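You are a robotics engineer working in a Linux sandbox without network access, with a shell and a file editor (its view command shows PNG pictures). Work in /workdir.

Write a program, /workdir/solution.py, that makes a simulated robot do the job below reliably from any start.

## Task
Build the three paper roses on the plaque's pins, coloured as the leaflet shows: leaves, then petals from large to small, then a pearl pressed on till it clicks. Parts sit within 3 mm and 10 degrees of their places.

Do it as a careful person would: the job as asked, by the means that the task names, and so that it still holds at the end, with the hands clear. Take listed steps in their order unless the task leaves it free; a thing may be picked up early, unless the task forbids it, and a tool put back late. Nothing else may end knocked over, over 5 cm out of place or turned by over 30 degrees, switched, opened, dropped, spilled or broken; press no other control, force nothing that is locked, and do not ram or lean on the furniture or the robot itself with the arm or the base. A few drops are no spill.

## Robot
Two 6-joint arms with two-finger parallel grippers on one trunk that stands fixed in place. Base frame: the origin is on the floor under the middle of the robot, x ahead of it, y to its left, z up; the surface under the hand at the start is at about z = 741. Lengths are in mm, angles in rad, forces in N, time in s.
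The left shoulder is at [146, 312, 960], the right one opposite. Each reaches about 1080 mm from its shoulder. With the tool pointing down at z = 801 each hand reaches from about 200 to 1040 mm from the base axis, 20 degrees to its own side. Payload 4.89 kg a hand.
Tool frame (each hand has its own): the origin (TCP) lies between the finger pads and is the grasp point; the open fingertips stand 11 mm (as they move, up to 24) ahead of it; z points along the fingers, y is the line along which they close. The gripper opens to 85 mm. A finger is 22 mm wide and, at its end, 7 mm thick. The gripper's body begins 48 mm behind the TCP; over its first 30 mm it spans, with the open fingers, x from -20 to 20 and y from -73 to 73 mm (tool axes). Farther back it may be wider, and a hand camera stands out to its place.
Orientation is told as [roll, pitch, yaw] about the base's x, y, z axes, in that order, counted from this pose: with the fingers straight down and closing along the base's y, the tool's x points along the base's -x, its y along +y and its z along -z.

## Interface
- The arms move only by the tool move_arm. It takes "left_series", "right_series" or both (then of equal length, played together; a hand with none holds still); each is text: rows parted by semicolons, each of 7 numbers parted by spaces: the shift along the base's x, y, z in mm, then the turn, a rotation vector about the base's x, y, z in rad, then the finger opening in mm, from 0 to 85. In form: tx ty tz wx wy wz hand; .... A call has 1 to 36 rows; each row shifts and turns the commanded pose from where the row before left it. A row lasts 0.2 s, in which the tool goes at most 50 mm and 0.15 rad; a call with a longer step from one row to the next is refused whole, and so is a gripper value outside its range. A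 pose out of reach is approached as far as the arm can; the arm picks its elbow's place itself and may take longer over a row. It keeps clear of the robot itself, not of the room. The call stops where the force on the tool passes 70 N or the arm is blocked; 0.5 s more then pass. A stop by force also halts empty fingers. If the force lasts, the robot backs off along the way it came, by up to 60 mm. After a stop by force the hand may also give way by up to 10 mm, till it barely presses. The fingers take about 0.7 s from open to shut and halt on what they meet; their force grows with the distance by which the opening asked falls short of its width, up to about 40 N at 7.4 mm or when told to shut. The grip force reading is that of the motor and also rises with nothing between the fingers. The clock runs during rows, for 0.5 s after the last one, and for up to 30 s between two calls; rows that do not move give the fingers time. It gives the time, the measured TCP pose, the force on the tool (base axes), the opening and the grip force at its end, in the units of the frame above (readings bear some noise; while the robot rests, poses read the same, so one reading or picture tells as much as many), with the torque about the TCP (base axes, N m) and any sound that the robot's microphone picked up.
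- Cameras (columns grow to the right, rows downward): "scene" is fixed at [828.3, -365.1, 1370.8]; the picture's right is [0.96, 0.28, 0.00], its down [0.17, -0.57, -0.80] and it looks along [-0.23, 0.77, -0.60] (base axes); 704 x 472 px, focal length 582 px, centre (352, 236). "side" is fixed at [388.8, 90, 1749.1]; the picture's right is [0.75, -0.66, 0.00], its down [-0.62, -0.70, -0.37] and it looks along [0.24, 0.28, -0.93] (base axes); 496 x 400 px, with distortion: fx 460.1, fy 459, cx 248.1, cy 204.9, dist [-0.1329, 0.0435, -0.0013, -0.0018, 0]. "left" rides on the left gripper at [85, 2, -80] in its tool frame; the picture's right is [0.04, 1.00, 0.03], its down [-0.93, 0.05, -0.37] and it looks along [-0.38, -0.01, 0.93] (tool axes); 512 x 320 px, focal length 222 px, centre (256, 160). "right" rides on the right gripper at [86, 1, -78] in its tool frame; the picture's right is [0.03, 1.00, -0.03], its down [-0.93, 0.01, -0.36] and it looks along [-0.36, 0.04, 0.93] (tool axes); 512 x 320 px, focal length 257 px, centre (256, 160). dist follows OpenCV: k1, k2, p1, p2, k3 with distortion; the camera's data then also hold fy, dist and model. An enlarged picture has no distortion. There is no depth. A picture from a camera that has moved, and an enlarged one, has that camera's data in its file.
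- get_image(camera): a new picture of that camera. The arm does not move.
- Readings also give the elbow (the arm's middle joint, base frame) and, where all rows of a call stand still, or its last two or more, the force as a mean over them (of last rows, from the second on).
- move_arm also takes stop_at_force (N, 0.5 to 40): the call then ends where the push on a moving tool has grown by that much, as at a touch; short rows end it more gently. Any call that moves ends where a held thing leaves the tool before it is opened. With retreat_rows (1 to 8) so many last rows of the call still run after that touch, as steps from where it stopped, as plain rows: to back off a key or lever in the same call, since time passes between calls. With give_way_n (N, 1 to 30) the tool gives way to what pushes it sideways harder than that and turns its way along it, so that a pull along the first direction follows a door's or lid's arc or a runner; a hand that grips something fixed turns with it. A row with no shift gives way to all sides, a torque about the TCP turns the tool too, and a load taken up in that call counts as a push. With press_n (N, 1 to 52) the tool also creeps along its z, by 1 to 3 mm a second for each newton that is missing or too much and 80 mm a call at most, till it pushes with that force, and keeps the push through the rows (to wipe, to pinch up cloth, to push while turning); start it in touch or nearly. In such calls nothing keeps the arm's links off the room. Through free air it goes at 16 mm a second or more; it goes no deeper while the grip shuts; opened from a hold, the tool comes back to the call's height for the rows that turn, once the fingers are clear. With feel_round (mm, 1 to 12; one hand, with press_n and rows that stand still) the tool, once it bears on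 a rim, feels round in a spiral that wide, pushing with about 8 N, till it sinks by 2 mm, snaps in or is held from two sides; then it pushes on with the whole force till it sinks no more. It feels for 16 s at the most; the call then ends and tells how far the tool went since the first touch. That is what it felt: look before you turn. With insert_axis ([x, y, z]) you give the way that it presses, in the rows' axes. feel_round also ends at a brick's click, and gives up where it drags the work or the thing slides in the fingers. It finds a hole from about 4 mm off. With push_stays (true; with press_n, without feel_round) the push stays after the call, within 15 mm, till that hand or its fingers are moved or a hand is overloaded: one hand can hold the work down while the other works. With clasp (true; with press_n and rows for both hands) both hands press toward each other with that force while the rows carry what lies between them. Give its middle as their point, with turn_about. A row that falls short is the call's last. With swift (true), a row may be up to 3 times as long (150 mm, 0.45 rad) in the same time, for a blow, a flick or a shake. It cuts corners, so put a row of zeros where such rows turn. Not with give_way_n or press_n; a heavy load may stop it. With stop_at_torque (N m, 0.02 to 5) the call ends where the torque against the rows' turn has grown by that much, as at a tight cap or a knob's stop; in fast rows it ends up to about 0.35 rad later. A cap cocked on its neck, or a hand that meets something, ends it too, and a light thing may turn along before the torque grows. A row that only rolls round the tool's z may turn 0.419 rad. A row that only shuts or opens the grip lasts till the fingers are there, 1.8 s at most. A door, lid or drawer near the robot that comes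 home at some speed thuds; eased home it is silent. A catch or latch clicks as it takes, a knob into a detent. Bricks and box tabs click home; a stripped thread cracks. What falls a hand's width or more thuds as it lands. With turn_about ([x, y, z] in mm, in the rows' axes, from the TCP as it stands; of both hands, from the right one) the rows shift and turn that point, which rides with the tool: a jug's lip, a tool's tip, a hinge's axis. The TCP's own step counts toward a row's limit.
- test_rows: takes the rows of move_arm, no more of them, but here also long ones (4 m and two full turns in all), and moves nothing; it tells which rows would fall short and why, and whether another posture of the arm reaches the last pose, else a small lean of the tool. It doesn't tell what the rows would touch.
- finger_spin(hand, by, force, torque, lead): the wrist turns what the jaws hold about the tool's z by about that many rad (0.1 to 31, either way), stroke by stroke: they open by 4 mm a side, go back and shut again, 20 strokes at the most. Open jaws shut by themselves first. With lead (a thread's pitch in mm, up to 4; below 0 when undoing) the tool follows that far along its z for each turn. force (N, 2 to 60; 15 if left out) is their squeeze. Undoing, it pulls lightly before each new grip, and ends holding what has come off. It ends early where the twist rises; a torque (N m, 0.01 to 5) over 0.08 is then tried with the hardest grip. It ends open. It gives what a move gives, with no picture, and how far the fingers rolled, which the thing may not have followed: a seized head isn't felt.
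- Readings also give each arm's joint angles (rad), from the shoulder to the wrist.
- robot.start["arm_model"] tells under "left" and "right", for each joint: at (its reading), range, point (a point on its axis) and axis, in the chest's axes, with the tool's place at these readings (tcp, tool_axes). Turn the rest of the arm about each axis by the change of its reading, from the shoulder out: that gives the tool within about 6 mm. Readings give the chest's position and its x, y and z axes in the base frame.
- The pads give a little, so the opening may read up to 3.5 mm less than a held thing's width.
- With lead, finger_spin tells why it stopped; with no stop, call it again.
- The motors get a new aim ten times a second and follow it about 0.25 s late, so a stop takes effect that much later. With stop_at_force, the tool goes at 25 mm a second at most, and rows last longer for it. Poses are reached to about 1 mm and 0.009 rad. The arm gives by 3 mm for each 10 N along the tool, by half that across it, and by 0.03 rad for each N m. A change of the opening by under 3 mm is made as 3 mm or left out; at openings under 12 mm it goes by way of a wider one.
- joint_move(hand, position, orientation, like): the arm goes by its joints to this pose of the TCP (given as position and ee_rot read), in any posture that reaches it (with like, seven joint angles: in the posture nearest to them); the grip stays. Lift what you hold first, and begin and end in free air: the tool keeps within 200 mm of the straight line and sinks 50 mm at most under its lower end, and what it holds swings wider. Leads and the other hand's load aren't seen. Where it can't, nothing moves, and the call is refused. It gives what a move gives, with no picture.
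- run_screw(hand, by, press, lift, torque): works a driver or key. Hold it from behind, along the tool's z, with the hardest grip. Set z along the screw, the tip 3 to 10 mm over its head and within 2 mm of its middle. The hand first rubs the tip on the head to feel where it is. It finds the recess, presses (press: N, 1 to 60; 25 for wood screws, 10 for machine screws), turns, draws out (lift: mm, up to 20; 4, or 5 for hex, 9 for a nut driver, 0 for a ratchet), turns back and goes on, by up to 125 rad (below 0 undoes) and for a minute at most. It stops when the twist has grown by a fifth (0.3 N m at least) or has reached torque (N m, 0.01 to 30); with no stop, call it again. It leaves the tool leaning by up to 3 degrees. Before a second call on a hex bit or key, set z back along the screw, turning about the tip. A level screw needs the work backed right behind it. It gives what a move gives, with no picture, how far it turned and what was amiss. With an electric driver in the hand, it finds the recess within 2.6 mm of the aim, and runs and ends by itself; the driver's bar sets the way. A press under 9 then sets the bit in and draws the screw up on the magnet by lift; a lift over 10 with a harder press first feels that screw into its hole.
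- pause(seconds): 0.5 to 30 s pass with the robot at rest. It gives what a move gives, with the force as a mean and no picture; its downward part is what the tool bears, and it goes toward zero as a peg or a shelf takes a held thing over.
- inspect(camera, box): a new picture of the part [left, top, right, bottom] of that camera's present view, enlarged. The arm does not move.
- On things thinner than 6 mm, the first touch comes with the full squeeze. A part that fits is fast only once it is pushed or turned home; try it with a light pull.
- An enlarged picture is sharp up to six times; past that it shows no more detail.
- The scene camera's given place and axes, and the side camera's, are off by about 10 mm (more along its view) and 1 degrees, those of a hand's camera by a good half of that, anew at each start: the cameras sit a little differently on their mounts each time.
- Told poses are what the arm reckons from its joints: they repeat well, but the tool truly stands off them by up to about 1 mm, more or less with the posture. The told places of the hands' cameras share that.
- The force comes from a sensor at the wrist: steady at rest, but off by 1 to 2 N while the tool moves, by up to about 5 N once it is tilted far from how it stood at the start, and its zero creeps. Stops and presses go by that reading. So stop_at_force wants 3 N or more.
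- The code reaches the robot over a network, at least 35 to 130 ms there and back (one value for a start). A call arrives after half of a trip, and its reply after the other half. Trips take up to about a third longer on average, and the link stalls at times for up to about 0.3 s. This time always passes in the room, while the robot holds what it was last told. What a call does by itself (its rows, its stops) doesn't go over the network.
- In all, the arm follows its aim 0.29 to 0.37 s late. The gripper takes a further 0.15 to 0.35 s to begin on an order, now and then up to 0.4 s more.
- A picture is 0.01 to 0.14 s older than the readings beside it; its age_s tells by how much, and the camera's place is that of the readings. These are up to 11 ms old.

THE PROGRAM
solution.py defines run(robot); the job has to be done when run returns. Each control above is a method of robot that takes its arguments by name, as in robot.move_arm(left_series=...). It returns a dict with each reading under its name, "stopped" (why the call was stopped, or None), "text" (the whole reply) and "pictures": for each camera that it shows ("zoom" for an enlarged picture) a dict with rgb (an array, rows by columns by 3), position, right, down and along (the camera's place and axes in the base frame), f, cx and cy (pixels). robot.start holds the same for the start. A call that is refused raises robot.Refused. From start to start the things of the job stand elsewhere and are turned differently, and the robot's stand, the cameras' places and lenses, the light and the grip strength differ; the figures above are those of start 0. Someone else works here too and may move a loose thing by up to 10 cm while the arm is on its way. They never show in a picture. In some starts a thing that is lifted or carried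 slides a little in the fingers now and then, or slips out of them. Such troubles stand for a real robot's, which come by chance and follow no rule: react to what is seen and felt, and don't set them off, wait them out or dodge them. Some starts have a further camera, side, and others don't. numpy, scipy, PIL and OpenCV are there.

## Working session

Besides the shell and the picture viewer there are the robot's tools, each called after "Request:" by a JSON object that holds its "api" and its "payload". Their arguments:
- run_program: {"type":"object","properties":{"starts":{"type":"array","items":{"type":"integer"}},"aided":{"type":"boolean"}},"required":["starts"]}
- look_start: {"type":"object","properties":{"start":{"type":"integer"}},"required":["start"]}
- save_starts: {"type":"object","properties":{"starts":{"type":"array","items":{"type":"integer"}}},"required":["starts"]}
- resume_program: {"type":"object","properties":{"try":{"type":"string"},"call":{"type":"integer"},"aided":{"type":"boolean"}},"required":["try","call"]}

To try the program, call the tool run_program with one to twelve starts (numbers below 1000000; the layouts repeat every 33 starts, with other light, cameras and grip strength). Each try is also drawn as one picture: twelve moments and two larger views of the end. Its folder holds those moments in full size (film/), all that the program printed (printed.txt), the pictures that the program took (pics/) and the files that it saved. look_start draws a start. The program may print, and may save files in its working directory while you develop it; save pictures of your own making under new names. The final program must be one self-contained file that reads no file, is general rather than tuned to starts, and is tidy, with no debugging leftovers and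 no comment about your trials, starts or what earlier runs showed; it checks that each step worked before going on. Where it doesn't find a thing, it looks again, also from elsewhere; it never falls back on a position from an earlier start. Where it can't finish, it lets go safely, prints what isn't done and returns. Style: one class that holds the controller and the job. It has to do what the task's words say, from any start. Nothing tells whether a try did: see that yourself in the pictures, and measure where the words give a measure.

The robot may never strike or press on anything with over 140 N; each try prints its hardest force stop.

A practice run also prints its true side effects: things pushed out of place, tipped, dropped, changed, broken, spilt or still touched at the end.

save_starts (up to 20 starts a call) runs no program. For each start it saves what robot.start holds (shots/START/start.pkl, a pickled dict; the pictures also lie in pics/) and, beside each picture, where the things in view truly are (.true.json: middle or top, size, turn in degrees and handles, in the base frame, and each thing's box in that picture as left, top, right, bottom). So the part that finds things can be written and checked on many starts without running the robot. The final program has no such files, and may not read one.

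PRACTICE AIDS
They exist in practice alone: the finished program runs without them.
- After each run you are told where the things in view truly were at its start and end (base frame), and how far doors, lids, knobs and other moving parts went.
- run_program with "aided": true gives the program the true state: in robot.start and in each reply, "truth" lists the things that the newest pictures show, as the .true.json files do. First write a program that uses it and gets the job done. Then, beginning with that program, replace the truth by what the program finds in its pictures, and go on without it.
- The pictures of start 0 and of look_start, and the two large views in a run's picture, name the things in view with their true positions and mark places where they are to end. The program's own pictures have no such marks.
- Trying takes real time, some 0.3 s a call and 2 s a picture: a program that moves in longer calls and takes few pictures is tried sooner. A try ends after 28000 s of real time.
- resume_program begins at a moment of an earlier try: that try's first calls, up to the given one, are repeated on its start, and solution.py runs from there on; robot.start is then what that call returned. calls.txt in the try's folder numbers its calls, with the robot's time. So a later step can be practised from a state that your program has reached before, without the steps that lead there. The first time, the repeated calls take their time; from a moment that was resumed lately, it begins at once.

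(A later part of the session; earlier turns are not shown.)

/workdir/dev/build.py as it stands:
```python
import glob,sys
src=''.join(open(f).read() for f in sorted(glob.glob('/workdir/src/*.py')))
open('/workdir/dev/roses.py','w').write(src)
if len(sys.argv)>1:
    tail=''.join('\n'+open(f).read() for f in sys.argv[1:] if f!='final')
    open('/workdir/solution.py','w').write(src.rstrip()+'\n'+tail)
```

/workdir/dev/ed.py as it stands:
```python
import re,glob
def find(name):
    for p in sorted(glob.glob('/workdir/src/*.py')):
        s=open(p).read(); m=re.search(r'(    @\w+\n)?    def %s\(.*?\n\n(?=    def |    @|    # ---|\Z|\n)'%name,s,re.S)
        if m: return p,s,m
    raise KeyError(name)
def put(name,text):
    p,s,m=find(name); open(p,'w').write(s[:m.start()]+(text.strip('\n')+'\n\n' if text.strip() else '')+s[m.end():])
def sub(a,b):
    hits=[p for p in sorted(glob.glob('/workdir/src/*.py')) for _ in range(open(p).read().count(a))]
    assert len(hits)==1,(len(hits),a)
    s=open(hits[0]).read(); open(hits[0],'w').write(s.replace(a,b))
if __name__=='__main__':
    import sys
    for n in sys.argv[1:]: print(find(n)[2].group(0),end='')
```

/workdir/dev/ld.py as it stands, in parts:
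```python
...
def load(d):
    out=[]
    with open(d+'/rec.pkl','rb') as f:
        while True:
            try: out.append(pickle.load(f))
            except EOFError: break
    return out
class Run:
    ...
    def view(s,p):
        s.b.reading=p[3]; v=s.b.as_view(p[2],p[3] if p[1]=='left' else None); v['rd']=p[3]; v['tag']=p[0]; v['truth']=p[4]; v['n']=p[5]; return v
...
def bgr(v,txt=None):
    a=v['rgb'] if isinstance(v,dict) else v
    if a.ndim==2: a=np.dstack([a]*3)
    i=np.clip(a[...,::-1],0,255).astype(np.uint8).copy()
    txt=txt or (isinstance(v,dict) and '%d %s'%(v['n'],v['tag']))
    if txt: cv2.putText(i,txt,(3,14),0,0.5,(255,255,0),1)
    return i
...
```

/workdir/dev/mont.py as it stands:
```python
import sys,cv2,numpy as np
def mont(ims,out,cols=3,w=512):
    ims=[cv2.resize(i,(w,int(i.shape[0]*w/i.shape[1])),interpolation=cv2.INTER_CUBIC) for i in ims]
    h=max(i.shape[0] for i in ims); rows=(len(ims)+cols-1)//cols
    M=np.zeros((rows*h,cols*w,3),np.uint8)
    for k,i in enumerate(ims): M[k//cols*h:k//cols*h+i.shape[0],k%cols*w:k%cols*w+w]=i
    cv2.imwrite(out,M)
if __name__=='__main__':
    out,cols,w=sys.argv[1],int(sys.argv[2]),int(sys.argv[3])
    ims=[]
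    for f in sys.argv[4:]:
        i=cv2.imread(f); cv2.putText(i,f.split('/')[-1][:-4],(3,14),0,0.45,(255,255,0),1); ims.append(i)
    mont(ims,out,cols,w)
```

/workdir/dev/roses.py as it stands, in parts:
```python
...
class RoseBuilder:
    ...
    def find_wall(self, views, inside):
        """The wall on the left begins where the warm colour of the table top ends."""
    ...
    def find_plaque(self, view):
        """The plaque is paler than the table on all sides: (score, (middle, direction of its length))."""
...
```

Request:
{"api": "run_program", "payload": {"starts": [708357,805401,803362,863153], "aided": true}}

```text
start 708357: the program ran to its end; ended at 983 s after 658 calls; force stops 0; side effects: none; picture: runs/040_start708357/film.png
truly, at the start (base frame, mm): leaf ring middle [901.0, 311.0, 742.0], turned 114.0 degrees; leaf ring middle [574.0, 16.0, 742.0], turned -62.0 degrees; leaf ring middle [813.0, -30.0, 742.0], turned 107.0 degrees; large petal cup middle [842.0, 359.0, 744.0], turned 45.0 degrees; large petal cup middle [789.0, 253.0, 744.0], turned -2.0 degrees; large petal cup middle [518.0, 489.0, 744.0], turned -105.0 degrees; medium petal cup middle [910.0, 476.0, 744.0], turned 66.0 degrees; medium petal cup middle [550.0, 185.0, 744.0], turned 39.0 degrees; medium petal cup middle [728.0, 44.0, 744.0], turned 95.0 degrees; small petal cup middle [493.0, 361.0, 744.0], turned -176.0 degrees; small petal cup middle [795.0, 177.0, 744.0], turned 47.0 degrees; small petal cup middle [629.0, 79.0, 744.0], turned 106.0 degrees; pearl stud middle [670.0, 464.0, 744.0], turned -140.0 degrees; pearl stud middle [485.0, 252.0, 744.0], turned 12.0 degrees; pearl stud middle [831.0, 116.0, 744.0], turned 47.0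 degrees; short shop wall middle [642.0, -92.0, 782.0], turned -106.0 degrees
truly, at the end (base frame, mm): leaf ring middle [696.0, 336.0, 754.0], turned 116.0 degrees; leaf ring middle [685.0, 264.0, 754.0], turned -28.0 degrees; leaf ring middle [674.0, 192.0, 754.0], turned 117.0 degrees; large petal cup middle [696.0, 337.0, 761.0], turned 21.0 degrees; large petal cup middle [685.0, 265.0, 761.0], turned -38.0 degrees; large petal cup middle [673.0, 192.0, 761.0], turned -99.0 degrees; medium petal cup middle [696.0, 337.0, 767.0], turned 117.0 degrees; medium petal cup middle [685.0, 265.0, 767.0], turned 47.0 degrees; medium petal cup middle [673.0, 192.0, 767.0], turned 118.0 degrees; small petal cup middle [697.0, 337.0, 773.0], turned 167.0 degrees; small petal cup middle [685.0, 265.0, 773.0], turned 81.0 degrees; small petal cup middle [674.0, 192.0, 773.0], turned 84.0 degrees; pearl stud middle [696.0, 337.0, 782.0], turned 110.0 degrees; pearl stud middle [685.0, 264.0, 782.0], turned 46.0 degrees; pearl stud middle [673.0, 192.0, 782.0], turned 69.0 degrees; door plaque middle [675.0, 266.0, 759.0], turned -99.0 degrees
trouble: the part is no longer where it was seen
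all three roses are built
spin [-1, -1, 0, 0, 1, 0, 0, 2, 1, -4, 0, 3] tilt 0

start 805401: the program ran to its end; ended at 939 s after 644 calls; force stops 0; side effects: none; picture: runs/040_start805401/film.png
truly, at the start (base frame, mm): leaf ring middle [405.0, 283.0, 739.0], turned -43.0 degrees; leaf ring middle [584.0, 549.0, 739.0], turned -93.0 degrees; leaf ring middle [359.0, 439.0, 739.0], turned -136.0 degrees; large petal cup middle [787.0, 300.0, 740.0], turned 92.0 degrees; large petal cup middle [443.0, 398.0, 740.0], turned -44.0 degrees; large petal cup middle [708.0, 299.0, 740.0], turned -144.0 degrees; medium petal cup middle [671.0, 534.0, 740.0], turned -166.0 degrees; medium petal cup middle [718.0, 468.0, 740.0], turned 140.0 degrees; medium petal cup middle [617.0, 34.0, 740.0], turned -100.0 degrees; small petal cup middle [511.0, 463.0, 741.0], turned -26.0 degrees; small petal cup middle [725.0, 186.0, 741.0], turned -10.0 degrees; small petal cup middle [397.0, 169.0, 741.0], turned 37.0 degrees; pearl stud middle [532.0, 66.0, 740.0], turned 158.0 degrees; pearl stud middle [791.0, 168.0, 740.0], turned 147.0 degrees; pearl stud middle [709.0, 62.0, 740.0], turned 18.0 degrees; short shop wall middle [610.0, -55.0, 776.0], turned -93.0 degrees
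truly, at the end (base frame, mm): leaf ring middle [575.0, 313.0, 751.0], turned -16.0 degrees; leaf ring middle [573.0, 389.0, 751.0], turned -89.0 degrees; leaf ring middle [575.0, 238.0, 751.0], turned -157.0 degrees; large petal cup middle [572.0, 388.0, 758.0], turned 152.0 degrees; large petal cup middle [575.0, 313.0, 758.0], turned -30.0 degrees; large petal cup middle [575.0, 238.0, 758.0], turned -149.0 degrees; medium petal cup middle [573.0, 389.0, 764.0], turned -163.0 degrees; medium petal cup middle [574.0, 313.0, 764.0], turned 126.0 degrees; medium petal cup middle [575.0, 238.0, 764.0], turned -89.0 degrees; small petal cup middle [573.0, 389.0, 770.0], turned 1.0 degrees; small petal cup middle [574.0, 313.0, 770.0], turned 0.0 degrees; small petal cup middle [575.0, 238.0, 770.0], turned 1.0 degrees; pearl stud middle [574.0, 313.0, 780.0], turned 76.0 degrees; pearl stud middle [573.0, 388.0, 780.0], turned 7.0 degrees; pearl stud middle [575.0, 238.0, 780.0], turned 79.0 degrees; door plaque middle [564.0, 313.0, 756.0], turned -89.0 degrees
trouble: the part is no longer where it was seen
all three roses are built
spin [1, 0, 4, 1, -1, 0, -2, -1, 0, 0, -1, 0] tilt 0

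start 803362: the program ran to its end; ended at 922 s after 668 calls; force stops 0; side effects: none; picture: runs/040_start803362/film.png
truly, at the start (base frame, mm): leaf ring middle [937.0, 428.0, 743.0], turned -150.0 degrees; leaf ring middle [908.0, 194.0, 743.0], turned 79.0 degrees; leaf ring middle [860.0, 12.0, 743.0], turned -65.0 degrees; large petal cup middle [580.0, 102.0, 745.0], turned 19.0 degrees; large petal cup middle [771.0, 424.0, 745.0], turned -35.0 degrees; large petal cup middle [702.0, 37.0, 745.0], turned 79.0 degrees; medium petal cup middle [983.0, 203.0, 745.0], turned -175.0 degrees; medium petal cup middle [572.0, 292.0, 745.0], turned 149.0 degrees; medium petal cup middle [664.0, 301.0, 745.0], turned -173.0 degrees; small petal cup middle [1054.0, 394.0, 745.0], turned 40.0 degrees; small petal cup middle [476.0, 41.0, 745.0], turned -92.0 degrees; small petal cup middle [956.0, 306.0, 745.0], turned 172.0 degrees; pearl stud middle [854.0, 69.0, 745.0], turned 106.0 degrees; pearl stud middle [833.0, 151.0, 745.0], turned 145.0 degrees; pearl stud middle [916.0, 81.0, 745.0], turned 123.0 degrees; street lamp middle [675.0, -121.0, 787.0], turned -124.0 degrees
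truly, at the end (base frame, mm): leaf ring middle [743.0, 157.0, 755.0], turned -174.0 degrees; leaf ring middle [766.0, 302.0, 755.0], turned 45.0 degrees; leaf ring middle [754.0, 230.0, 755.0], turned -30.0 degrees; large petal cup middle [766.0, 302.0, 762.0], turned 21.0 degrees; large petal cup middle [754.0, 230.0, 762.0], turned -40.0 degrees; large petal cup middle [742.0, 158.0, 762.0], turned 141.0 degrees; medium petal cup middle [766.0, 302.0, 768.0], turned -99.0 degrees; medium petal cup middle [754.0, 229.0, 768.0], turned -171.0 degrees; medium petal cup middle [743.0, 158.0, 768.0], turned -172.0 degrees; small petal cup middle [766.0, 302.0, 774.0], turned 76.0 degrees; small petal cup middle [754.0, 230.0, 774.0], turned -99.0 degrees; small petal cup middle [743.0, 158.0, 774.0], turned 170.0 degrees; pearl stud middle [754.0, 230.0, 783.0], turned 49.0 degrees; pearl stud middle [766.0, 302.0, 783.0], turned 45.0 degrees; pearl stud middle [742.0, 158.0, 783.0], turned 48.0 degrees; door plaque middle [745.0, 231.0, 760.0], turned -99.0 degrees
again: no pose from which to look
trouble: the part is no longer where it was seen
all three roses are built
spin [-3, 0, -3, 0, -1, 0, 0, 0, -1, -5, 0, -1] tilt 0

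start 863153: the program ran to its end; ended at 936 s after 653 calls; force stops 0; side effects: none; picture: runs/040_start863153/film.png
truly, at the start (base frame, mm): leaf ring middle [595.0, 186.0, 741.0], turned 101.0 degrees; leaf ring middle [899.0, 326.0, 741.0], turned -48.0 degrees; leaf ring middle [909.0, -74.0, 741.0], turned -138.0 degrees; large petal cup middle [616.0, 287.0, 742.0], turned 160.0 degrees; large petal cup middle [758.0, -72.0, 742.0], turned 109.0 degrees; large petal cup middle [802.0, 351.0, 742.0], turned 112.0 degrees; medium petal cup middle [723.0, 376.0, 743.0], turned 125.0 degrees; medium petal cup middle [578.0, 47.0, 743.0], turned -40.0 degrees; medium petal cup middle [671.0, 344.0, 743.0], turned 77.0 degrees; small petal cup middle [852.0, -84.0, 743.0], turned -180.0 degrees; small petal cup middle [869.0, 235.0, 743.0], turned 33.0 degrees; small petal cup middle [822.0, 116.0, 743.0], turned -80.0 degrees; pearl stud middle [823.0, -36.0, 743.0], turned -60.0 degrees; pearl stud middle [690.0, -6.0, 743.0], turned 132.0 degrees; pearl stud middle [652.0, 118.0, 743.0], turned 74.0 degrees; street lamp middle [649.0, -238.0, 781.0], turned -130.0 degrees
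truly, at the end (base frame, mm): leaf ring middle [755.0, 223.0, 752.0], turned 115.0 degrees; leaf ring middle [742.0, 153.0, 752.0], turned -30.0 degrees; leaf ring middle [729.0, 83.0, 752.0], turned -101.0 degrees; large petal cup middle [756.0, 224.0, 759.0], turned 140.0 degrees; large petal cup middle [742.0, 153.0, 759.0], turned 140.0 degrees; large petal cup middle [729.0, 83.0, 759.0], turned 79.0 degrees; medium petal cup middle [756.0, 224.0, 765.0], turned -172.0 degrees; medium petal cup middle [743.0, 153.0, 765.0], turned -26.0 degrees; medium petal cup middle [729.0, 82.0, 765.0], turned 42.0 degrees; small petal cup middle [756.0, 224.0, 771.0], turned 164.0 degrees; small petal cup middle [743.0, 153.0, 771.0], turned -7.0 degrees; small petal cup middle [729.0, 82.0, 771.0], turned -105.0 degrees; pearl stud middle [729.0, 82.0, 780.0], turned -167.0 degrees; pearl stud middle [742.0, 153.0, 780.0], turned 96.0 degrees; pearl stud middle [756.0, 223.0, 780.0], turned 69.0 degrees; door plaque middle [733.0, 155.0, 757.0], turned -101.0 degrees
all three roses are built
spin [0, -1, 0, 1, 1, 0, 1, 3, -1, -5, 4, -4] tilt 0
```

```bash
cd /workdir && grep -h -B1 "sight_held pearl" runs/040_*/log.txt | grep " fit " | sed 's/.*-> (\([0-9.]*\).*/\1/' | sort | tr '\n' ' '; grep -c " sight_held [lmsp]" runs/040_*/log.txt | tr '\n' ' '; echo; python3 dev/build.py; python3 - <<'EOF'
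import sys; sys.path.insert(0,'/workdir/dev')
from ld import *
R=Run('/workdir/runs/040_start803362'); b=R.b
print([(p[5],p[1][0],*np.round(p[3]['left_position'][:2]).astype(int).tolist()) for p in R.pics[:7]])
b.solids=[b.find_wall([R.view(R.pics[0])],b.position)]; print(b.solids, pickle.load(open(R.d+'/state.pkl','rb'))['solids'][0])
for p in R.pics[1:5]: print(p[1],b.find_plaque(R.view(p)))
mont([bgr(R.view(p)) for p in R.pics[1:3]],'/tmp/m.png',2,400)
EOF
```

```text
0.34 0.52 0.55 0.56 0.61 0.61 0.63 0.65 0.67 0.70 0.70 0.72 0.74 runs/040_start708357/log.txt:16 runs/040_start803362/log.txt:15 runs/040_start805401/log.txt:15 runs/040_start863153/log.txt:15 
[(2, 'l', 470, 305), (3, 'l', 470, 305), (4, 's', 470, 305), (5, 'l', 470, 305), (6, 's', 470, 305), (9, 'l', 714, 384), (10, 'l', 714, 384)]
[array([[ -0.16,  -0.99,  -0.  , 646.73]])] [[ -0.17  -0.99  -0.   653.85]]
left (np.float32(0.08207467), (array([701.36, 391.68, 752.6 ]), 82))
scene (np.float32(0.12320547), (array([863.8 , 767.81, 752.6 ]), 124))
left (np.float32(0.08065865), (array([701.36, 391.68, 752.6 ]), 82))
scene (np.float32(0.10476673), (array([863.8 , 767.81, 752.6 ]), 124))
```

View /tmp/m.png

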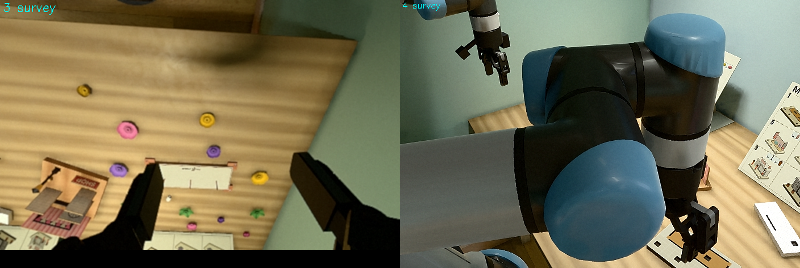

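```bash
cd /workdir && wc -l src/*.py && python3 dev/ed.py locate_plaque && grep -n "solids" src/*.py
```

```text
  106 src/a_head.py
  184 src/b_geometry.py
  106 src/c_motion.py
  129 src/d_pictures.py
  105 src/e_calib.py
  244 src/e_room.py
  210 src/f_parts.py
  305 src/g_handling.py
  121 src/h_job.py
 1510 total
    def locate_plaque(self, attempt):
        """Find the plaque from afar, then from above, and calibrate the hand's camera on the way."""
        self.plaque, self.pins = None, np.zeros((0, 3))
        finds = [self.find_plaque(self.look(camera)) for camera in ("left", "scene")]
        guess = sorted(finds, key=lambda find: -find[0])[attempt % 2][1]
        if guess:
            target = guess[0]
        else:
            wall, target = self.solids[0][0], np.array([550.0 + 80 * attempt, 0, self.table])
            target -= wall[:3] * (wall @ [*target, 1] - 330)
        self.go_to_see(target, 400, slant=-14, heading=180 - 30 * attempt)
        fingers = self.calibrate_on_fingers()
        self.set_fingers(14)
        self.plaque = self.find_plaque(self.zoom(target, 220))[1]
        if self.plaque is None:
            raise Trouble("the plaque does not show")
        pins = self.locate_pins(fingers)
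        view = self.zoom(self.plaque[0], 150)
        middle, _ = self.find_plaque(view)[1] or self.plaque
        direction = self.bearing(self.pins[0] - self.pins[2])
        ahead = self.level(direction - 90)
        middle = self.pins[1] - ahead * np.sign((self.pins[1] - middle) @ ahead) * PIN_OFFSET * self.scale
        self.plaque = (np.array([*middle[:2], self.seat(0)]), direction)
        self.white = self.ring_colour(view, self.plaque[0], (15, 35))
        self.feel_plaque(fingers + pins)

src/a_head.py:89:        self.solids = []
src/b_geometry.py:132:        for faces in self.solids:
src/e_room.py:101:        """Wrap the leaflet, and whatever else stands tall on the table, in convex solids."""
src/e_room.py:111:        solids = [sheet, *np.array(limits)[:, None]]
src/e_room.py:126:                solids.append(np.unique(hull.equations.round(4), axis=0) - [0, 0, 0, 3])
src/e_room.py:127:        return solids
src/e_room.py:190:        self.solids = [self.find_wall([view], self.position)]
src/e_room.py:200:            wall, target = self.solids[0][0], np.array([550.0 + 80 * attempt, 0, self.table])
src/e_room.py:227:        self.solids = [wall, *self.map_obstacles(points)]
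src/f_parts.py:90:                and all((faces @ point).max() > -6 for faces in self.solids)
src/g_handling.py:76:        """How far places are from the posts and the solids and, on the table, from the plaque."""
src/g_handling.py:80:        for faces in self.solids:
```

```bash
cd /workdir && python3 dev/build.py final && sed -n 1,520p solution.py
```

```text
"""Build three paper roses on the plaque's pins with the left arm.

A pose is (x, y, z, heading, lean): the TCP in mm, the compass direction in degrees toward which
the hand's camera stands out, and how many degrees the fingers are swung from straight down toward
that direction. The heading is not wrapped, so it also tells how far the wrist is wound.
"""
from collections import namedtuple
from contextlib import suppress

import cv2
import numpy as np
from scipy import ndimage
from scipy.optimize import least_squares
from scipy.spatial import ConvexHull, cKDTree
from scipy.spatial.transform import Rotation

UP = np.array([0.0, 0.0, 1.0])
TOOL_DOWN = np.diag([-1.0, 1.0, -1.0])
NOMINAL_TABLE = 741.0
PARKED_RIGHT = np.array([350.0, -450.0, 1100.0])
REACH_MIDDLE = (720.0, 280.0)

# Sizes of the kit are nominal; its true scale is measured from the pins.
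PLAQUE_SIZE = (225.0, 88.0)
PLAQUE_TOP = 11.6
PIN_TOP = 42.3
PIN_PITCH = 72.6
PIN_OFFSET = 9.4
PIN_RADIUS = 1.8
HEADINGS = range(-20, 420, 10)
# Where the camera looks for the stereo map: ahead of and left of the plaque, distance, slant, heading.
STATIONS = ((270, 60, 470, 35, 30), (250, -170, 470, 35, 25), (150, -330, 420, 15, 20),
            (-60, -280, 410, -14, 180), (-60, -60, 410, -14, 180))

# Parts in the order of building: width to grip and height; the outline's radius, petals, notches and
# their twist; and the first of the headings at which the pads bear well on it, and their step.
Kind = namedtuple("Kind", "width height radius petals notch roundness twist first step")
KINDS = {"leaf": Kind(53.0, 9.0, 25.8, 5, 7.3, 1.5, -1.0, 4.5, 9),
         "large": Kind(48.0, 12.0, 24.0, 6, 2.0, 2.8, -2.4, 6, 12),
         "medium": Kind(37.0, 13.0, 18.3, 5, 1.2, 2.2, -5.0, 18, 36),
         "small": Kind(26.0, 13.0, 12.4, 4, 0.3, 3.2, -13.0, 0, 18),
         "pearl": Kind(12.6, 13.0, 7.0, 0, 0.0, 0.0, 0.0, 0, 10)}
LAYERS = list(KINDS)
HUB_RADIUS = 6.4
HUB_HEIGHT = 5.85
HOLE_RADIUS = 2.3
PEARL_LENGTH = 18.6
PEARL_PROFILE = ((0.0, 5.65), (10.0, 5.75), (13.7, 6.1), (16.9, 4.7), (18.6, 0.0))
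PEARL_CAP = (5.0, 16.9)
PEARL_BEAD = 12.5
PEARL_SLOPE = 3.5
HUES = {"pink": 340, "yellow": 49, "purple": 270, "green": 115}
ROSE_COLOURS = ("pink", "yellow", "purple")

# A grip: the part's width, how much wider the fingers open and how much narrower they shut; how high
# the pads' lowest corner stands over the part's foot; how far the part's middle lies ahead of that
# corner, or else the height at which it meets the pads' middle; whether the fingers feel for the
# ground first; and the leans that work, the best first.
Grip = namedtuple("Grip", "width spare squeeze clear ahead contact feel leans")
LEAF_HUB = Grip(12.8, 4.0, 2.4, 3.0, -1.1, None, True, (40, 45, 50, 55, 32))
CUP_RIM = Grip(None, 10.0, 2.6, 1.5, None, 11.0, False, (35, 30, 40, 45, 50, 55, 25, 15, 5))
PEARL_TIPPING = Grip(12.6, 12.0, 4.6, 0.0, 1.8, None, True, (52, 48, 55, 44))
PEARL_CARRYING = Grip(12.6, 15.0, 4.6, 0.0, None, 6.3, True, (20, 10, 30, 40, 50, 55, 60, 65))
PEARL_UPRIGHT = Grip(12.6, 10.0, 5.6, 5.0, None, PEARL_BEAD, False, (30, 35, 40, 45, 50, 20, 10))


class Trouble(Exception):
    """A step did not work."""


class NoRoom(Trouble):
    """No pose of the hand fits."""


class RoseBuilder:
    """Surveys the table, reads the leaflet and builds the roses layer by layer.

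    A loose part is a dict: its kind, colour, place (the middle of its foot) and turn. The pins
    count from the left. A view is a picture with its camera's data; a solid is an array of planes.
    """

    def __init__(self, robot):
        self.robot = robot
        self.reading = robot.start
        self.opening = 85.0
        self.measure_arm()
        self.resync()
        self.table = NOMINAL_TABLE
        self.solids = []
        self.plaque = None
        self.leaflet = None
        self.colours = None
        self.rose_turn = None
        self.white = None
        self.parts = []
        self.tried = []
        self.built = [0, 0, 0]
        self.clicked = [False, False, False]
        self.held = None
        self.random = np.random.default_rng(0)
        self.mount_shift = np.zeros(3)
        self.mount_turn = np.eye(3)
        self.mount = self.in_tool_frame(self.as_view(robot.start["pictures"]["left"]), robot.start)
        self.pins = np.zeros((0, 3))
        self.scale = 1.0

    # ------------------------------------------------------------------ geometry

    @staticmethod
    def level(degrees):
        """Horizontal unit vector(s) of a compass direction."""
        angle = np.radians(degrees)
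        return np.stack([np.cos(angle), np.sin(angle), np.zeros_like(angle)], -1)

    @staticmethod
    def bearing(vector):
        return np.degrees(np.arctan2(vector[..., 1], vector[..., 0]))

    @staticmethod
    def wrap(degrees, period=360.0):
        return (degrees + period / 2) % period - period / 2

    def frame(self, heading, lean):
        """Tool axes, as columns, of one or many poses."""
        ahead = self.level(heading)
        lean = np.radians(lean)[..., None]
        x = ahead * np.cos(lean) + UP * np.sin(lean)
        z = ahead * np.sin(lean) - UP * np.cos(lean)
        return np.stack([x, np.cross(z, x), z], -1)

    def pose_with(self, tool_point, place, heading, lean):
        """The pose that puts a point of the tool frame at a place."""
        return np.array([*(place - self.frame(heading, lean) @ tool_point), heading, lean])

    @staticmethod
    def raised(pose, height):
        return pose + np.array([0, 0, height, 0, 0])

    @staticmethod
    def finger_tip(opening):
        """How far the fingertips stand ahead of the TCP."""
        return float(np.interp(opening, [0, 13, 25, 40, 50, 60, 72, 85],
                               [23.8, 24.0, 23.5, 22.2, 20.7, 18.6, 15.3, 10.8]))

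    def low_corner(self, opening, lean):
        """The point between the lowest corners of the finger pads, in the tool frame."""
        return np.array([-11.0 if lean >= 0 else 11.0, 0, self.finger_tip(opening)])

    def measure_arm(self):
        """Take the link lengths of the left arm from its model."""
        model = self.robot.start["arm_model"]["left"]
        base, shoulder, _, elbow, wrist, knuckle, flange = np.array(model["point"])
        hinge, swivel = np.array(model["axis"])[[1, 5]]
        self.base = base + self.robot.start["chest position"]
        self.upper_arm = np.linalg.norm(np.cross(elbow - shoulder, hinge))
        self.forearm = np.linalg.norm(np.cross(wrist - elbow, hinge))
        self.arm_offset = abs((knuckle - base) @ hinge)
        self.wrist_across = abs((knuckle - wrist) @ hinge)
        self.wrist_along = (flange - knuckle) @ swivel
        self.hand_length = np.linalg.norm(model["tcp"] - knuckle - self.wrist_along * swivel)
        self.roll_limit = np.degrees(model["range"][6][1])

    def arm_shape(self, poses):
        """Points along the arm for each pose, and the slack (about mm) left in reach and wrist."""
        axes = self.frame(poses[:, 3], poses[:, 4])
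        centre = poses[:, :3] - self.hand_length * axes[..., 2]
        out = centre - self.base
        span = np.hypot(out[:, 0], out[:, 1])
        swing = self.bearing(out) + np.degrees(np.arcsin(np.minimum(1, self.arm_offset / span)))
        ahead, right = self.level(swing), self.level(swing - 90)
        swivel = np.cross(right, axes[..., 2])
        spread = np.linalg.norm(swivel, axis=1)
        swivel /= spread[:, None]
        knuckle = centre - self.wrist_along * swivel
        wrist = knuckle - self.wrist_across * right
        far, high = np.sum((wrist - self.base) * ahead, 1), wrist[:, 2] - self.base[2]
        reach = np.hypot(far, high)
        bend = (reach ** 2 + self.upper_arm ** 2 - self.forearm ** 2) / (2 * reach * self.upper_arm)
        rise = (np.arctan2(high, far) + np.arccos(np.clip(bend, -1, 1)))[:, None]
        elbow = self.base + self.upper_arm * (ahead * np.cos(rise) + UP * np.sin(rise))
        roll = np.degrees(np.arccos(np.clip(-np.sum(axes[..., 0] * swivel, 1), -1, 1)))
        roll = np.where(abs(poses[:, 3] - swing - 180) < 180, roll, 180)
        slack = np.min([self.upper_arm + self.forearm - 12 - reach, reach - 260, far - 60,
                        span - 220, 4 * (self.roll_limit - 2 - roll), 200 * (spread - 0.45)], 0)
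        links = [np.linspace(elbow, wrist, 6), np.linspace(wrist, knuckle, 3), centre[None]]
        return np.concatenate(links).swapaxes(0, 1), slack

    def hand_shape(self, opening):
        """Balls (x, y, z, radius) in the tool frame that cover the hand."""
        half, tip = opening / 2, self.finger_tip(opening)
        balls = [(*(self.lens()["place"] + [0, 0, -22]), 29), (50, 0, -115, 22), (-38, 0, -104, 28)]
        balls += [(0, 0, z, 42) for z in (-100, -130, -165, -200)]
        for side in (-1, 1):
            for x in (-11, -4, 4, 11):
                balls += [(x, side * (half + y), tip - back, 0) for y, back in
                          ((0, 0), (7, 0), (13, 6), (0, 12), (13, 14), (0, 24), (14, 24))]
            balls.append((0, side * (half + 8), tip - 44, 19))
            balls += [(0, side * y, z, 22) for y in (15, 42 + opening / 9) for z in (-50, -78)]
        return np.array(balls, float)

    def posts(self, without=None):
        """Upright cylinders (x, y, radius, top) around the loose parts, the pins and the roses."""
        posts = [(*part["place"][:2], max(KINDS[part["kind"]].width, 19) * self.scale / 2 + 2,
                  part["place"][2] + (20 if part["kind"] == "pearl" else 14))
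                 for part in self.parts if part is not without]
        for pin, count in zip(self.pins, self.built):
            posts.append((*pin[:2], 3, pin[2]))
            for layer, kind in enumerate(list(KINDS.values())[:count]):
                posts.append((*pin[:2], kind.width * self.scale / 2 + 1,
                              self.seat(layer) + (kind.height if kind.petals else PEARL_LENGTH + 2)))
        return np.array(posts).reshape(-1, 4)

    def seat(self, layer):
        """Height at which the foot of a rose's layer rests."""
        return self.table + self.scale * (PLAQUE_TOP + layer * HUB_HEIGHT)

    def clearance(self, poses, opening, load=None, posts=None):
        """Room (mm) that each pose leaves; below zero it collides or cannot be reached."""
        poses = np.atleast_2d(poses)
        posts = self.posts() if posts is None else posts
        hand = self.hand_shape(opening)
        if load is not None:
            hand = np.vstack([hand, load])
        arm, room = self.arm_shape(poses)
        near = poses[:, None, :3] + hand[:, :3] @ self.frame(poses[:, 3], poses[:, 4]).swapaxes(1, 2)
        radius = hand[:, 3]
        bulky = radius > 0
        room = np.minimum(room, (near[:, bulky, 2] - radius[bulky] - self.table).min(1))
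        if len(posts):
            aside = np.linalg.norm(near[:, :, None, :2] - posts[:, :2], axis=-1) - posts[:, 2]
            above = near[:, :, None, 2] - posts[:, 3]
            room = np.minimum(room, (np.maximum(aside, above).min(2) - radius).min(1))
        if self.plaque:
            aside = self.plaque_distance(near, with_blocks=True) - 2
            room = np.minimum(room, (np.maximum(aside, near[..., 2] - self.seat(0)) - radius).min(1))
        points = np.concatenate([near, arm], 1)
        radius = np.concatenate([radius, np.full(arm.shape[1], 66.0)])
        for faces in self.solids:
            outside = (points @ faces[:, :3].T + faces[:, 3]).max(2)
            room = np.minimum(room, (outside - radius).min(1))
        return room

    @staticmethod
    def in_steps(corners, step):
        """Poses along straight legs, at most one row apart."""
        poses = [corners[0]]
        for a, b in zip(corners, corners[1:]):
            count = max(np.linalg.norm(b[:3] - a[:3]) / step, np.hypot(*(b[3:] - a[3:])) / 7.5)
            poses.extend(np.linspace(a, b, int(np.ceil(count)) + 1)[1:])
        return np.array(poses)

    def detour(self, start, goal):
        """Corners of a random way up, over and down; it draws the hand in, where it turns freely."""
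        wide = self.random.uniform(0.1, 1)
        inward = (self.base - (start + goal)[:3] / 2)[:2] * self.random.uniform(0, 0.55)
        aside = np.r_[wide * (inward + 110 * self.random.normal(size=2)), 0, 0, 0]
        top = max(start[2], goal[2]) + self.random.uniform(0, 220) * wide
        lifted = [self.raised(end, self.random.uniform(-0.3, 1.3, 1).clip(0, 1)[0] * (top - end[2]))
                  for end in (start, goal)]
        middle = []
        for share, turned in np.sort(self.random.uniform(-0.7, 1.7, (2, 2)).clip(0, 1), 0):
            corner = start + (goal - start) * [share, share, 0, turned, share] + aside
            corner[2] = top
            corner[4] *= 1 - wide * self.random.integers(2)
            middle.append(corner)
        return [start, lifted[0], *middle, lifted[1], goal]

    def route(self, goal, opening, load=None):
        """Corners of a free way from here to the goal."""
        start = self.pose
        ends = self.clearance(np.array([start, goal]), opening, load)

        def free(corners):
            poses = self.in_steps(corners, 15)
            gone = np.r_[0, np.cumsum(np.linalg.norm(np.diff(poses, axis=0), axis=1))]
            needed = np.minimum(ends[0] - 1 + gone / 20, ends[1] - 1 + (gone[-1] - gone) / 20).clip(None, 6)
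            return all(np.all(self.clearance(poses[::every], opening, load) >= needed[::every])
                       for every in (6, 1))

        def length(corners):
            return np.linalg.norm(np.diff(corners, axis=0) * [1, 1, 2, 1, 4], axis=1).sum()

        if free([start, goal]):
            return [start, goal]
        for _ in range(5):
            for corners in sorted((self.detour(start, goal) for _ in range(400)), key=length):
                if self.clearance(np.array(corners[2:4]), opening, load).min() > 0 and free(corners):
                    return corners
        raise Trouble("no free way for the arm")

    # ------------------------------------------------------------------ motion

    @staticmethod
    def tool_of(reading):
        """Position and axes of the left tool in a reading."""
        return (np.array(reading["left_position"], float),
                Rotation.from_euler("xyz", reading["left_ee_rot"]).as_matrix() @ TOOL_DOWN)

    @property
    def position(self):
        return self.tool_of(self.reading)[0]

    @property
    def axes(self):
        return self.tool_of(self.reading)[1]

    def resync(self):
        """Take the measured pose as the commanded one."""
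        joints = self.reading["left_joint angles"]
        wound = 180 + np.degrees(joints[6] - joints[0])
        heading = wound + self.wrap(self.bearing(self.axes[:, 1]) + 90 - wound)
        lean = np.degrees(np.arctan2(self.axes[2, 0], -self.axes[2, 2]))
        self.pose = np.array([*self.position, heading, lean])
        self.aimed_axes = self.axes

    def follow(self, corners, step=45.0, rest=0, **options):
        """Run through poses; returns why the arm stopped early, or None."""
        poses = list(self.in_steps([self.pose, *corners], step)[1:]) + [corners[-1]] * rest
        while poses:
            rows = []
            for pose in poses[:36]:
                axes = self.frame(pose[3], pose[4])
                turn = Rotation.from_matrix(axes @ self.aimed_axes.T).as_rotvec()
                turn /= max(1, np.linalg.norm(turn) / 0.148)
                rows.append(" ".join(f"{v:.6f}" for v in (*(pose - self.pose)[:3], *turn, self.opening)))
                self.pose = pose
                self.aimed_axes = Rotation.from_rotvec(turn).as_matrix() @ self.aimed_axes
            poses = poses[36:]
            self.reading = self.robot.move_arm(left_series=";".join(rows), **options)
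            if "snap" in self.reading["text"] and len(self.pins):
                self.clicked[np.linalg.norm(self.pins - self.position, axis=1).argmin()] = True
            if self.reading["stopped"]:
                self.resync()
                return self.reading["stopped"]
        return None

    def set_fingers(self, opening):
        self.opening = float(opening)
        self.follow([self.pose], rest=2)

    def travel(self, goal, load=None, step=45.0):
        """Go to a pose by a free way."""
        for _ in range(4):
            stop = self.follow(self.route(goal, self.gap(), load)[1:], step, rest=1)
            if load is not None:
                self.check_grip()
            if not stop and np.linalg.norm(self.position - goal[:3]) < 6:
                return
            if not stop:
                self.resync()
            elif "held thing" not in stop:
                break
        raise Trouble(stop or "the arm did not arrive")

    def gap(self):
        return max(self.opening, self.reading["left_opening"])

    def check_grip(self):
        if self.reading["left_gripper_force"] < 2.5:
            self.held = None
            raise Trouble("the part is not in the fingers")

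    def where(self, tool_point):
        """Where a point of the tool frame is now."""
        return self.position + self.axes @ tool_point

    def settle(self, tool_point, place, tolerance):
        """Bring a point of the tool closely to a place; slight turns shift the joints' coarse steps."""
        turn = self.pose[3:]
        for attempt in range(10):
            error = place - self.where(tool_point)
            if np.linalg.norm(error * [1, 1, 0.4]) < tolerance * (1 + attempt / 10):
                return
            error *= 1 if np.linalg.norm(error) > 1 else 0.7
            self.follow([np.r_[self.pose[:3] + error, turn + self.random.uniform(-0.3, 0.3, 2)]], 12, rest=1)

    def lower(self, tool_point, height, force=3.5, step=2.0):
        """Sink until a point of the tool is at a height; tells whether a touch came first."""
        for _ in range(3):
            way = height - self.where(tool_point)[2]
            stop = self.follow([self.raised(self.pose, way)], step, stop_at_force=force) if way < 0 else None
            if not stop or "held thing" not in stop:
                return bool(stop)
        return False

    def rise(self, height, step=15.0):
        goal = self.raised(self.pose, height)
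        if self.follow([goal], step):
            self.follow([goal], step)

    def park_right_arm(self):
        shift = PARKED_RIGHT - self.reading["right_position"]
        count = int(np.linalg.norm(shift) / 45) + 1
        row = "{:.3f} {:.3f} {:.3f} 0 0 0 85".format(*shift / count)
        self.reading = self.robot.move_arm(right_series=";".join([row] * count))

    # ------------------------------------------------------------------ pictures

    def as_view(self, picture, reading=None):
        """A picture with its camera's data; with the hand's reading, these are calibrated."""
        view = {"rgb": np.asarray(picture["rgb"], np.float32), "edges": {}, "f": float(picture["f"]),
                "place": np.array(picture["position"], float),
                "axes": np.array([picture["right"], picture["down"], picture["along"]], float).T,
                "centre": np.array([picture["cx"], picture["cy"]]) - 0.5}
        return view if reading is None else self.corrected(view, reading)

    def corrected(self, view, reading):
        """A view from the hand with the calibration of the camera's mount applied."""
        _, axes = self.tool_of(reading)
        return {**view, "place": view["place"] + axes @ self.mount_shift,
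                "axes": axes @ self.mount_turn @ axes.T @ view["axes"]}

    def in_tool_frame(self, view, reading):
        position, axes = self.tool_of(reading)
        return {**view, "place": (view["place"] - position) @ axes, "axes": axes.T @ view["axes"]}

    def lens(self):
        """The hand's camera in the tool frame."""
        return {**self.mount, "place": self.mount["place"] + self.mount_shift,
                "axes": self.mount_turn @ self.mount["axes"]}

    def look(self, camera="left"):
        picture = self.robot.get_image(camera=camera)["pictures"][camera]
        return self.as_view(picture, self.reading if camera == "left" else None)

    def enlarge(self, centre, radius):
        """An enlarged picture, from the hand, of a ball in the room."""
        lens = self.lens()
        local = (centre - self.position) @ self.axes
        size = np.array(lens["rgb"].shape[1::-1])
        depth = max(20.0, (local - lens["place"]) @ lens["axes"][:, 2])
        box = np.round(size * np.clip(2 * radius * lens["f"] / depth / size[1], 1 / 6, 1))
        corner = np.clip(np.round(self.project(lens, local) - box / 2), 0, size - box)
        reply = self.robot.inspect(camera="left", box=[int(v) for v in (*corner, *(corner + box))])
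        return reply["pictures"]["zoom"]

    def zoom(self, centre, radius):
        return self.as_view(self.enlarge(centre, radius), self.reading)

    def go_to_see(self, target, distance, off_axis=14.0, slant=0.0, heading=None):
        """Bring the camera over a target, which then shows off_axis degrees from the tool's z."""
        heading = self.pose[3] if heading is None else heading
        angle = np.radians(off_axis)
        point = self.lens()["place"] + distance * np.array([-np.sin(angle), 0, np.cos(angle)])
        poses = np.array([self.pose_with(point, target, turn, off_axis + slant + extra)
                          for turn in HEADINGS for extra in range(-30, 41, 5)])
        cost = abs(poses[:, 4] - off_axis - slant) + abs(poses[:, 3] - heading) / 10
        cost[self.clearance(poses, self.opening) < 10] = np.inf
        if np.isinf(cost.min()):
            raise Trouble("no pose from which to look")
        self.travel(poses[cost.argmin()])

    @staticmethod
    def project(view, points):
        local = (points - view["place"]) @ view["axes"]
        return view["centre"] + view["f"] * local[..., :2] / np.maximum(local[..., 2:], 1e-3)

    @staticmethod
    def ray(view, pixels):
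        flat = (np.asarray(pixels, float) - view["centre"]) / view["f"]
        return np.concatenate([flat, np.ones_like(flat[..., :1])], -1) @ view["axes"].T

    def on_level(self, view, pixels, height):
        """Where the rays of pixels meet a level plane."""
        ray = self.ray(view, pixels)
        return view["place"] + ray * (height - view["place"][2]) / ray[..., 2:]

    def sample(self, view, points):
        """Colours seen at a 2-D array of points, and which of the points are in the picture."""
        pixels = self.project(view, points).astype(np.float32)
        limit = np.array(view["rgb"].shape[1::-1]) - 1
        colours = cv2.remap(view["rgb"], pixels, None, cv2.INTER_LINEAR, borderMode=cv2.BORDER_REPLICATE)
        return colours, np.all((pixels >= 0) & (pixels <= limit), -1)

    @staticmethod
    def grid(centre, half, step, across=(1.0, 0, 0), down=(0, -1.0, 0)):
        """A square array of points in a plane."""
        ticks = np.arange(-round(half / step), round(half / step) + 1) * step
        return centre + ticks[None, :, None] * np.array(across) + ticks[:, None, None] * np.array(down)

    @staticmethod
    def edges(rgb, blur):
        """Complex picture: about 1 in size on sharp edges, its angle twice that of their normal."""
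        smooth = cv2.GaussianBlur(np.sqrt(rgb + 6), (0, 0), blur)
        slope = np.gradient(smooth, axis=1) + 1j * np.gradient(smooth, axis=0)
        power = (abs(slope) ** 2).sum(2)
        floor = 2 * np.median(power) + (0.04 / blur) ** 2
        return (slope ** 2).sum(2) / (cv2.GaussianBlur(power, (0, 0), 2.5 * blur) + floor) / 3

    @staticmethod
    def outline_scores(edges, lines):
        """How well polylines (pixels from their anchor) lie on edges, with the anchor at each pixel."""
        points = np.concatenate(lines)
        tangent = np.concatenate([np.gradient(line, axis=0) for line in lines]) @ [1, 1j]
        weight = -(tangent / abs(tangent)) ** 2 / len(points)
        half = int(abs(points).max()) + 2
        kernel = np.zeros((2 * half + 1, 2 * half + 1), np.complex64)
        for corner in ((0, 0), (0, 1), (1, 0), (1, 1)):
            cell = np.floor(points).astype(int) + corner
            np.add.at(kernel, (cell[:, 1] + half, cell[:, 0] + half),
                      weight * np.prod(1 - abs(points - cell), 1))
        return sum(cv2.filter2D(part(edges).astype(np.float32), -1, part(kernel),
                                borderType=cv2.BORDER_CONSTANT) for part in (np.real, np.imag))

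    def match(self, view, anchor, shape, reach, blur=1.0):
        """Slide a shape (polylines, mm from the anchor) over a picture, by at most reach mm.

        Returns the best score and the pixel at which the anchor then lies.
        """
        if blur not in view["edges"]:
            view["edges"][blur] = self.edges(view["rgb"], blur)
        middle = self.project(view, anchor)
        lines = [self.project(view, anchor + line) - middle for line in shape]
        scores = self.outline_scores(view["edges"][blur], lines)
        rows, columns = np.indices(scores.shape)
        limit = reach * view["f"] / ((anchor - view["place"]) @ view["axes"][:, 2])
        allowed = np.where(np.hypot(columns - middle[0], rows - middle[1]) <= limit, scores, -1)
        row, column = np.unravel_index(allowed.argmax(), scores.shape)
        around = cv2.getRectSubPix(scores, (3, 3), (float(column), float(row)))
        finer = [(a - c) / min(2 * (a - 2 * b + c), -1e-6) for a, b, c in (around[1], around[:, 1])]
```

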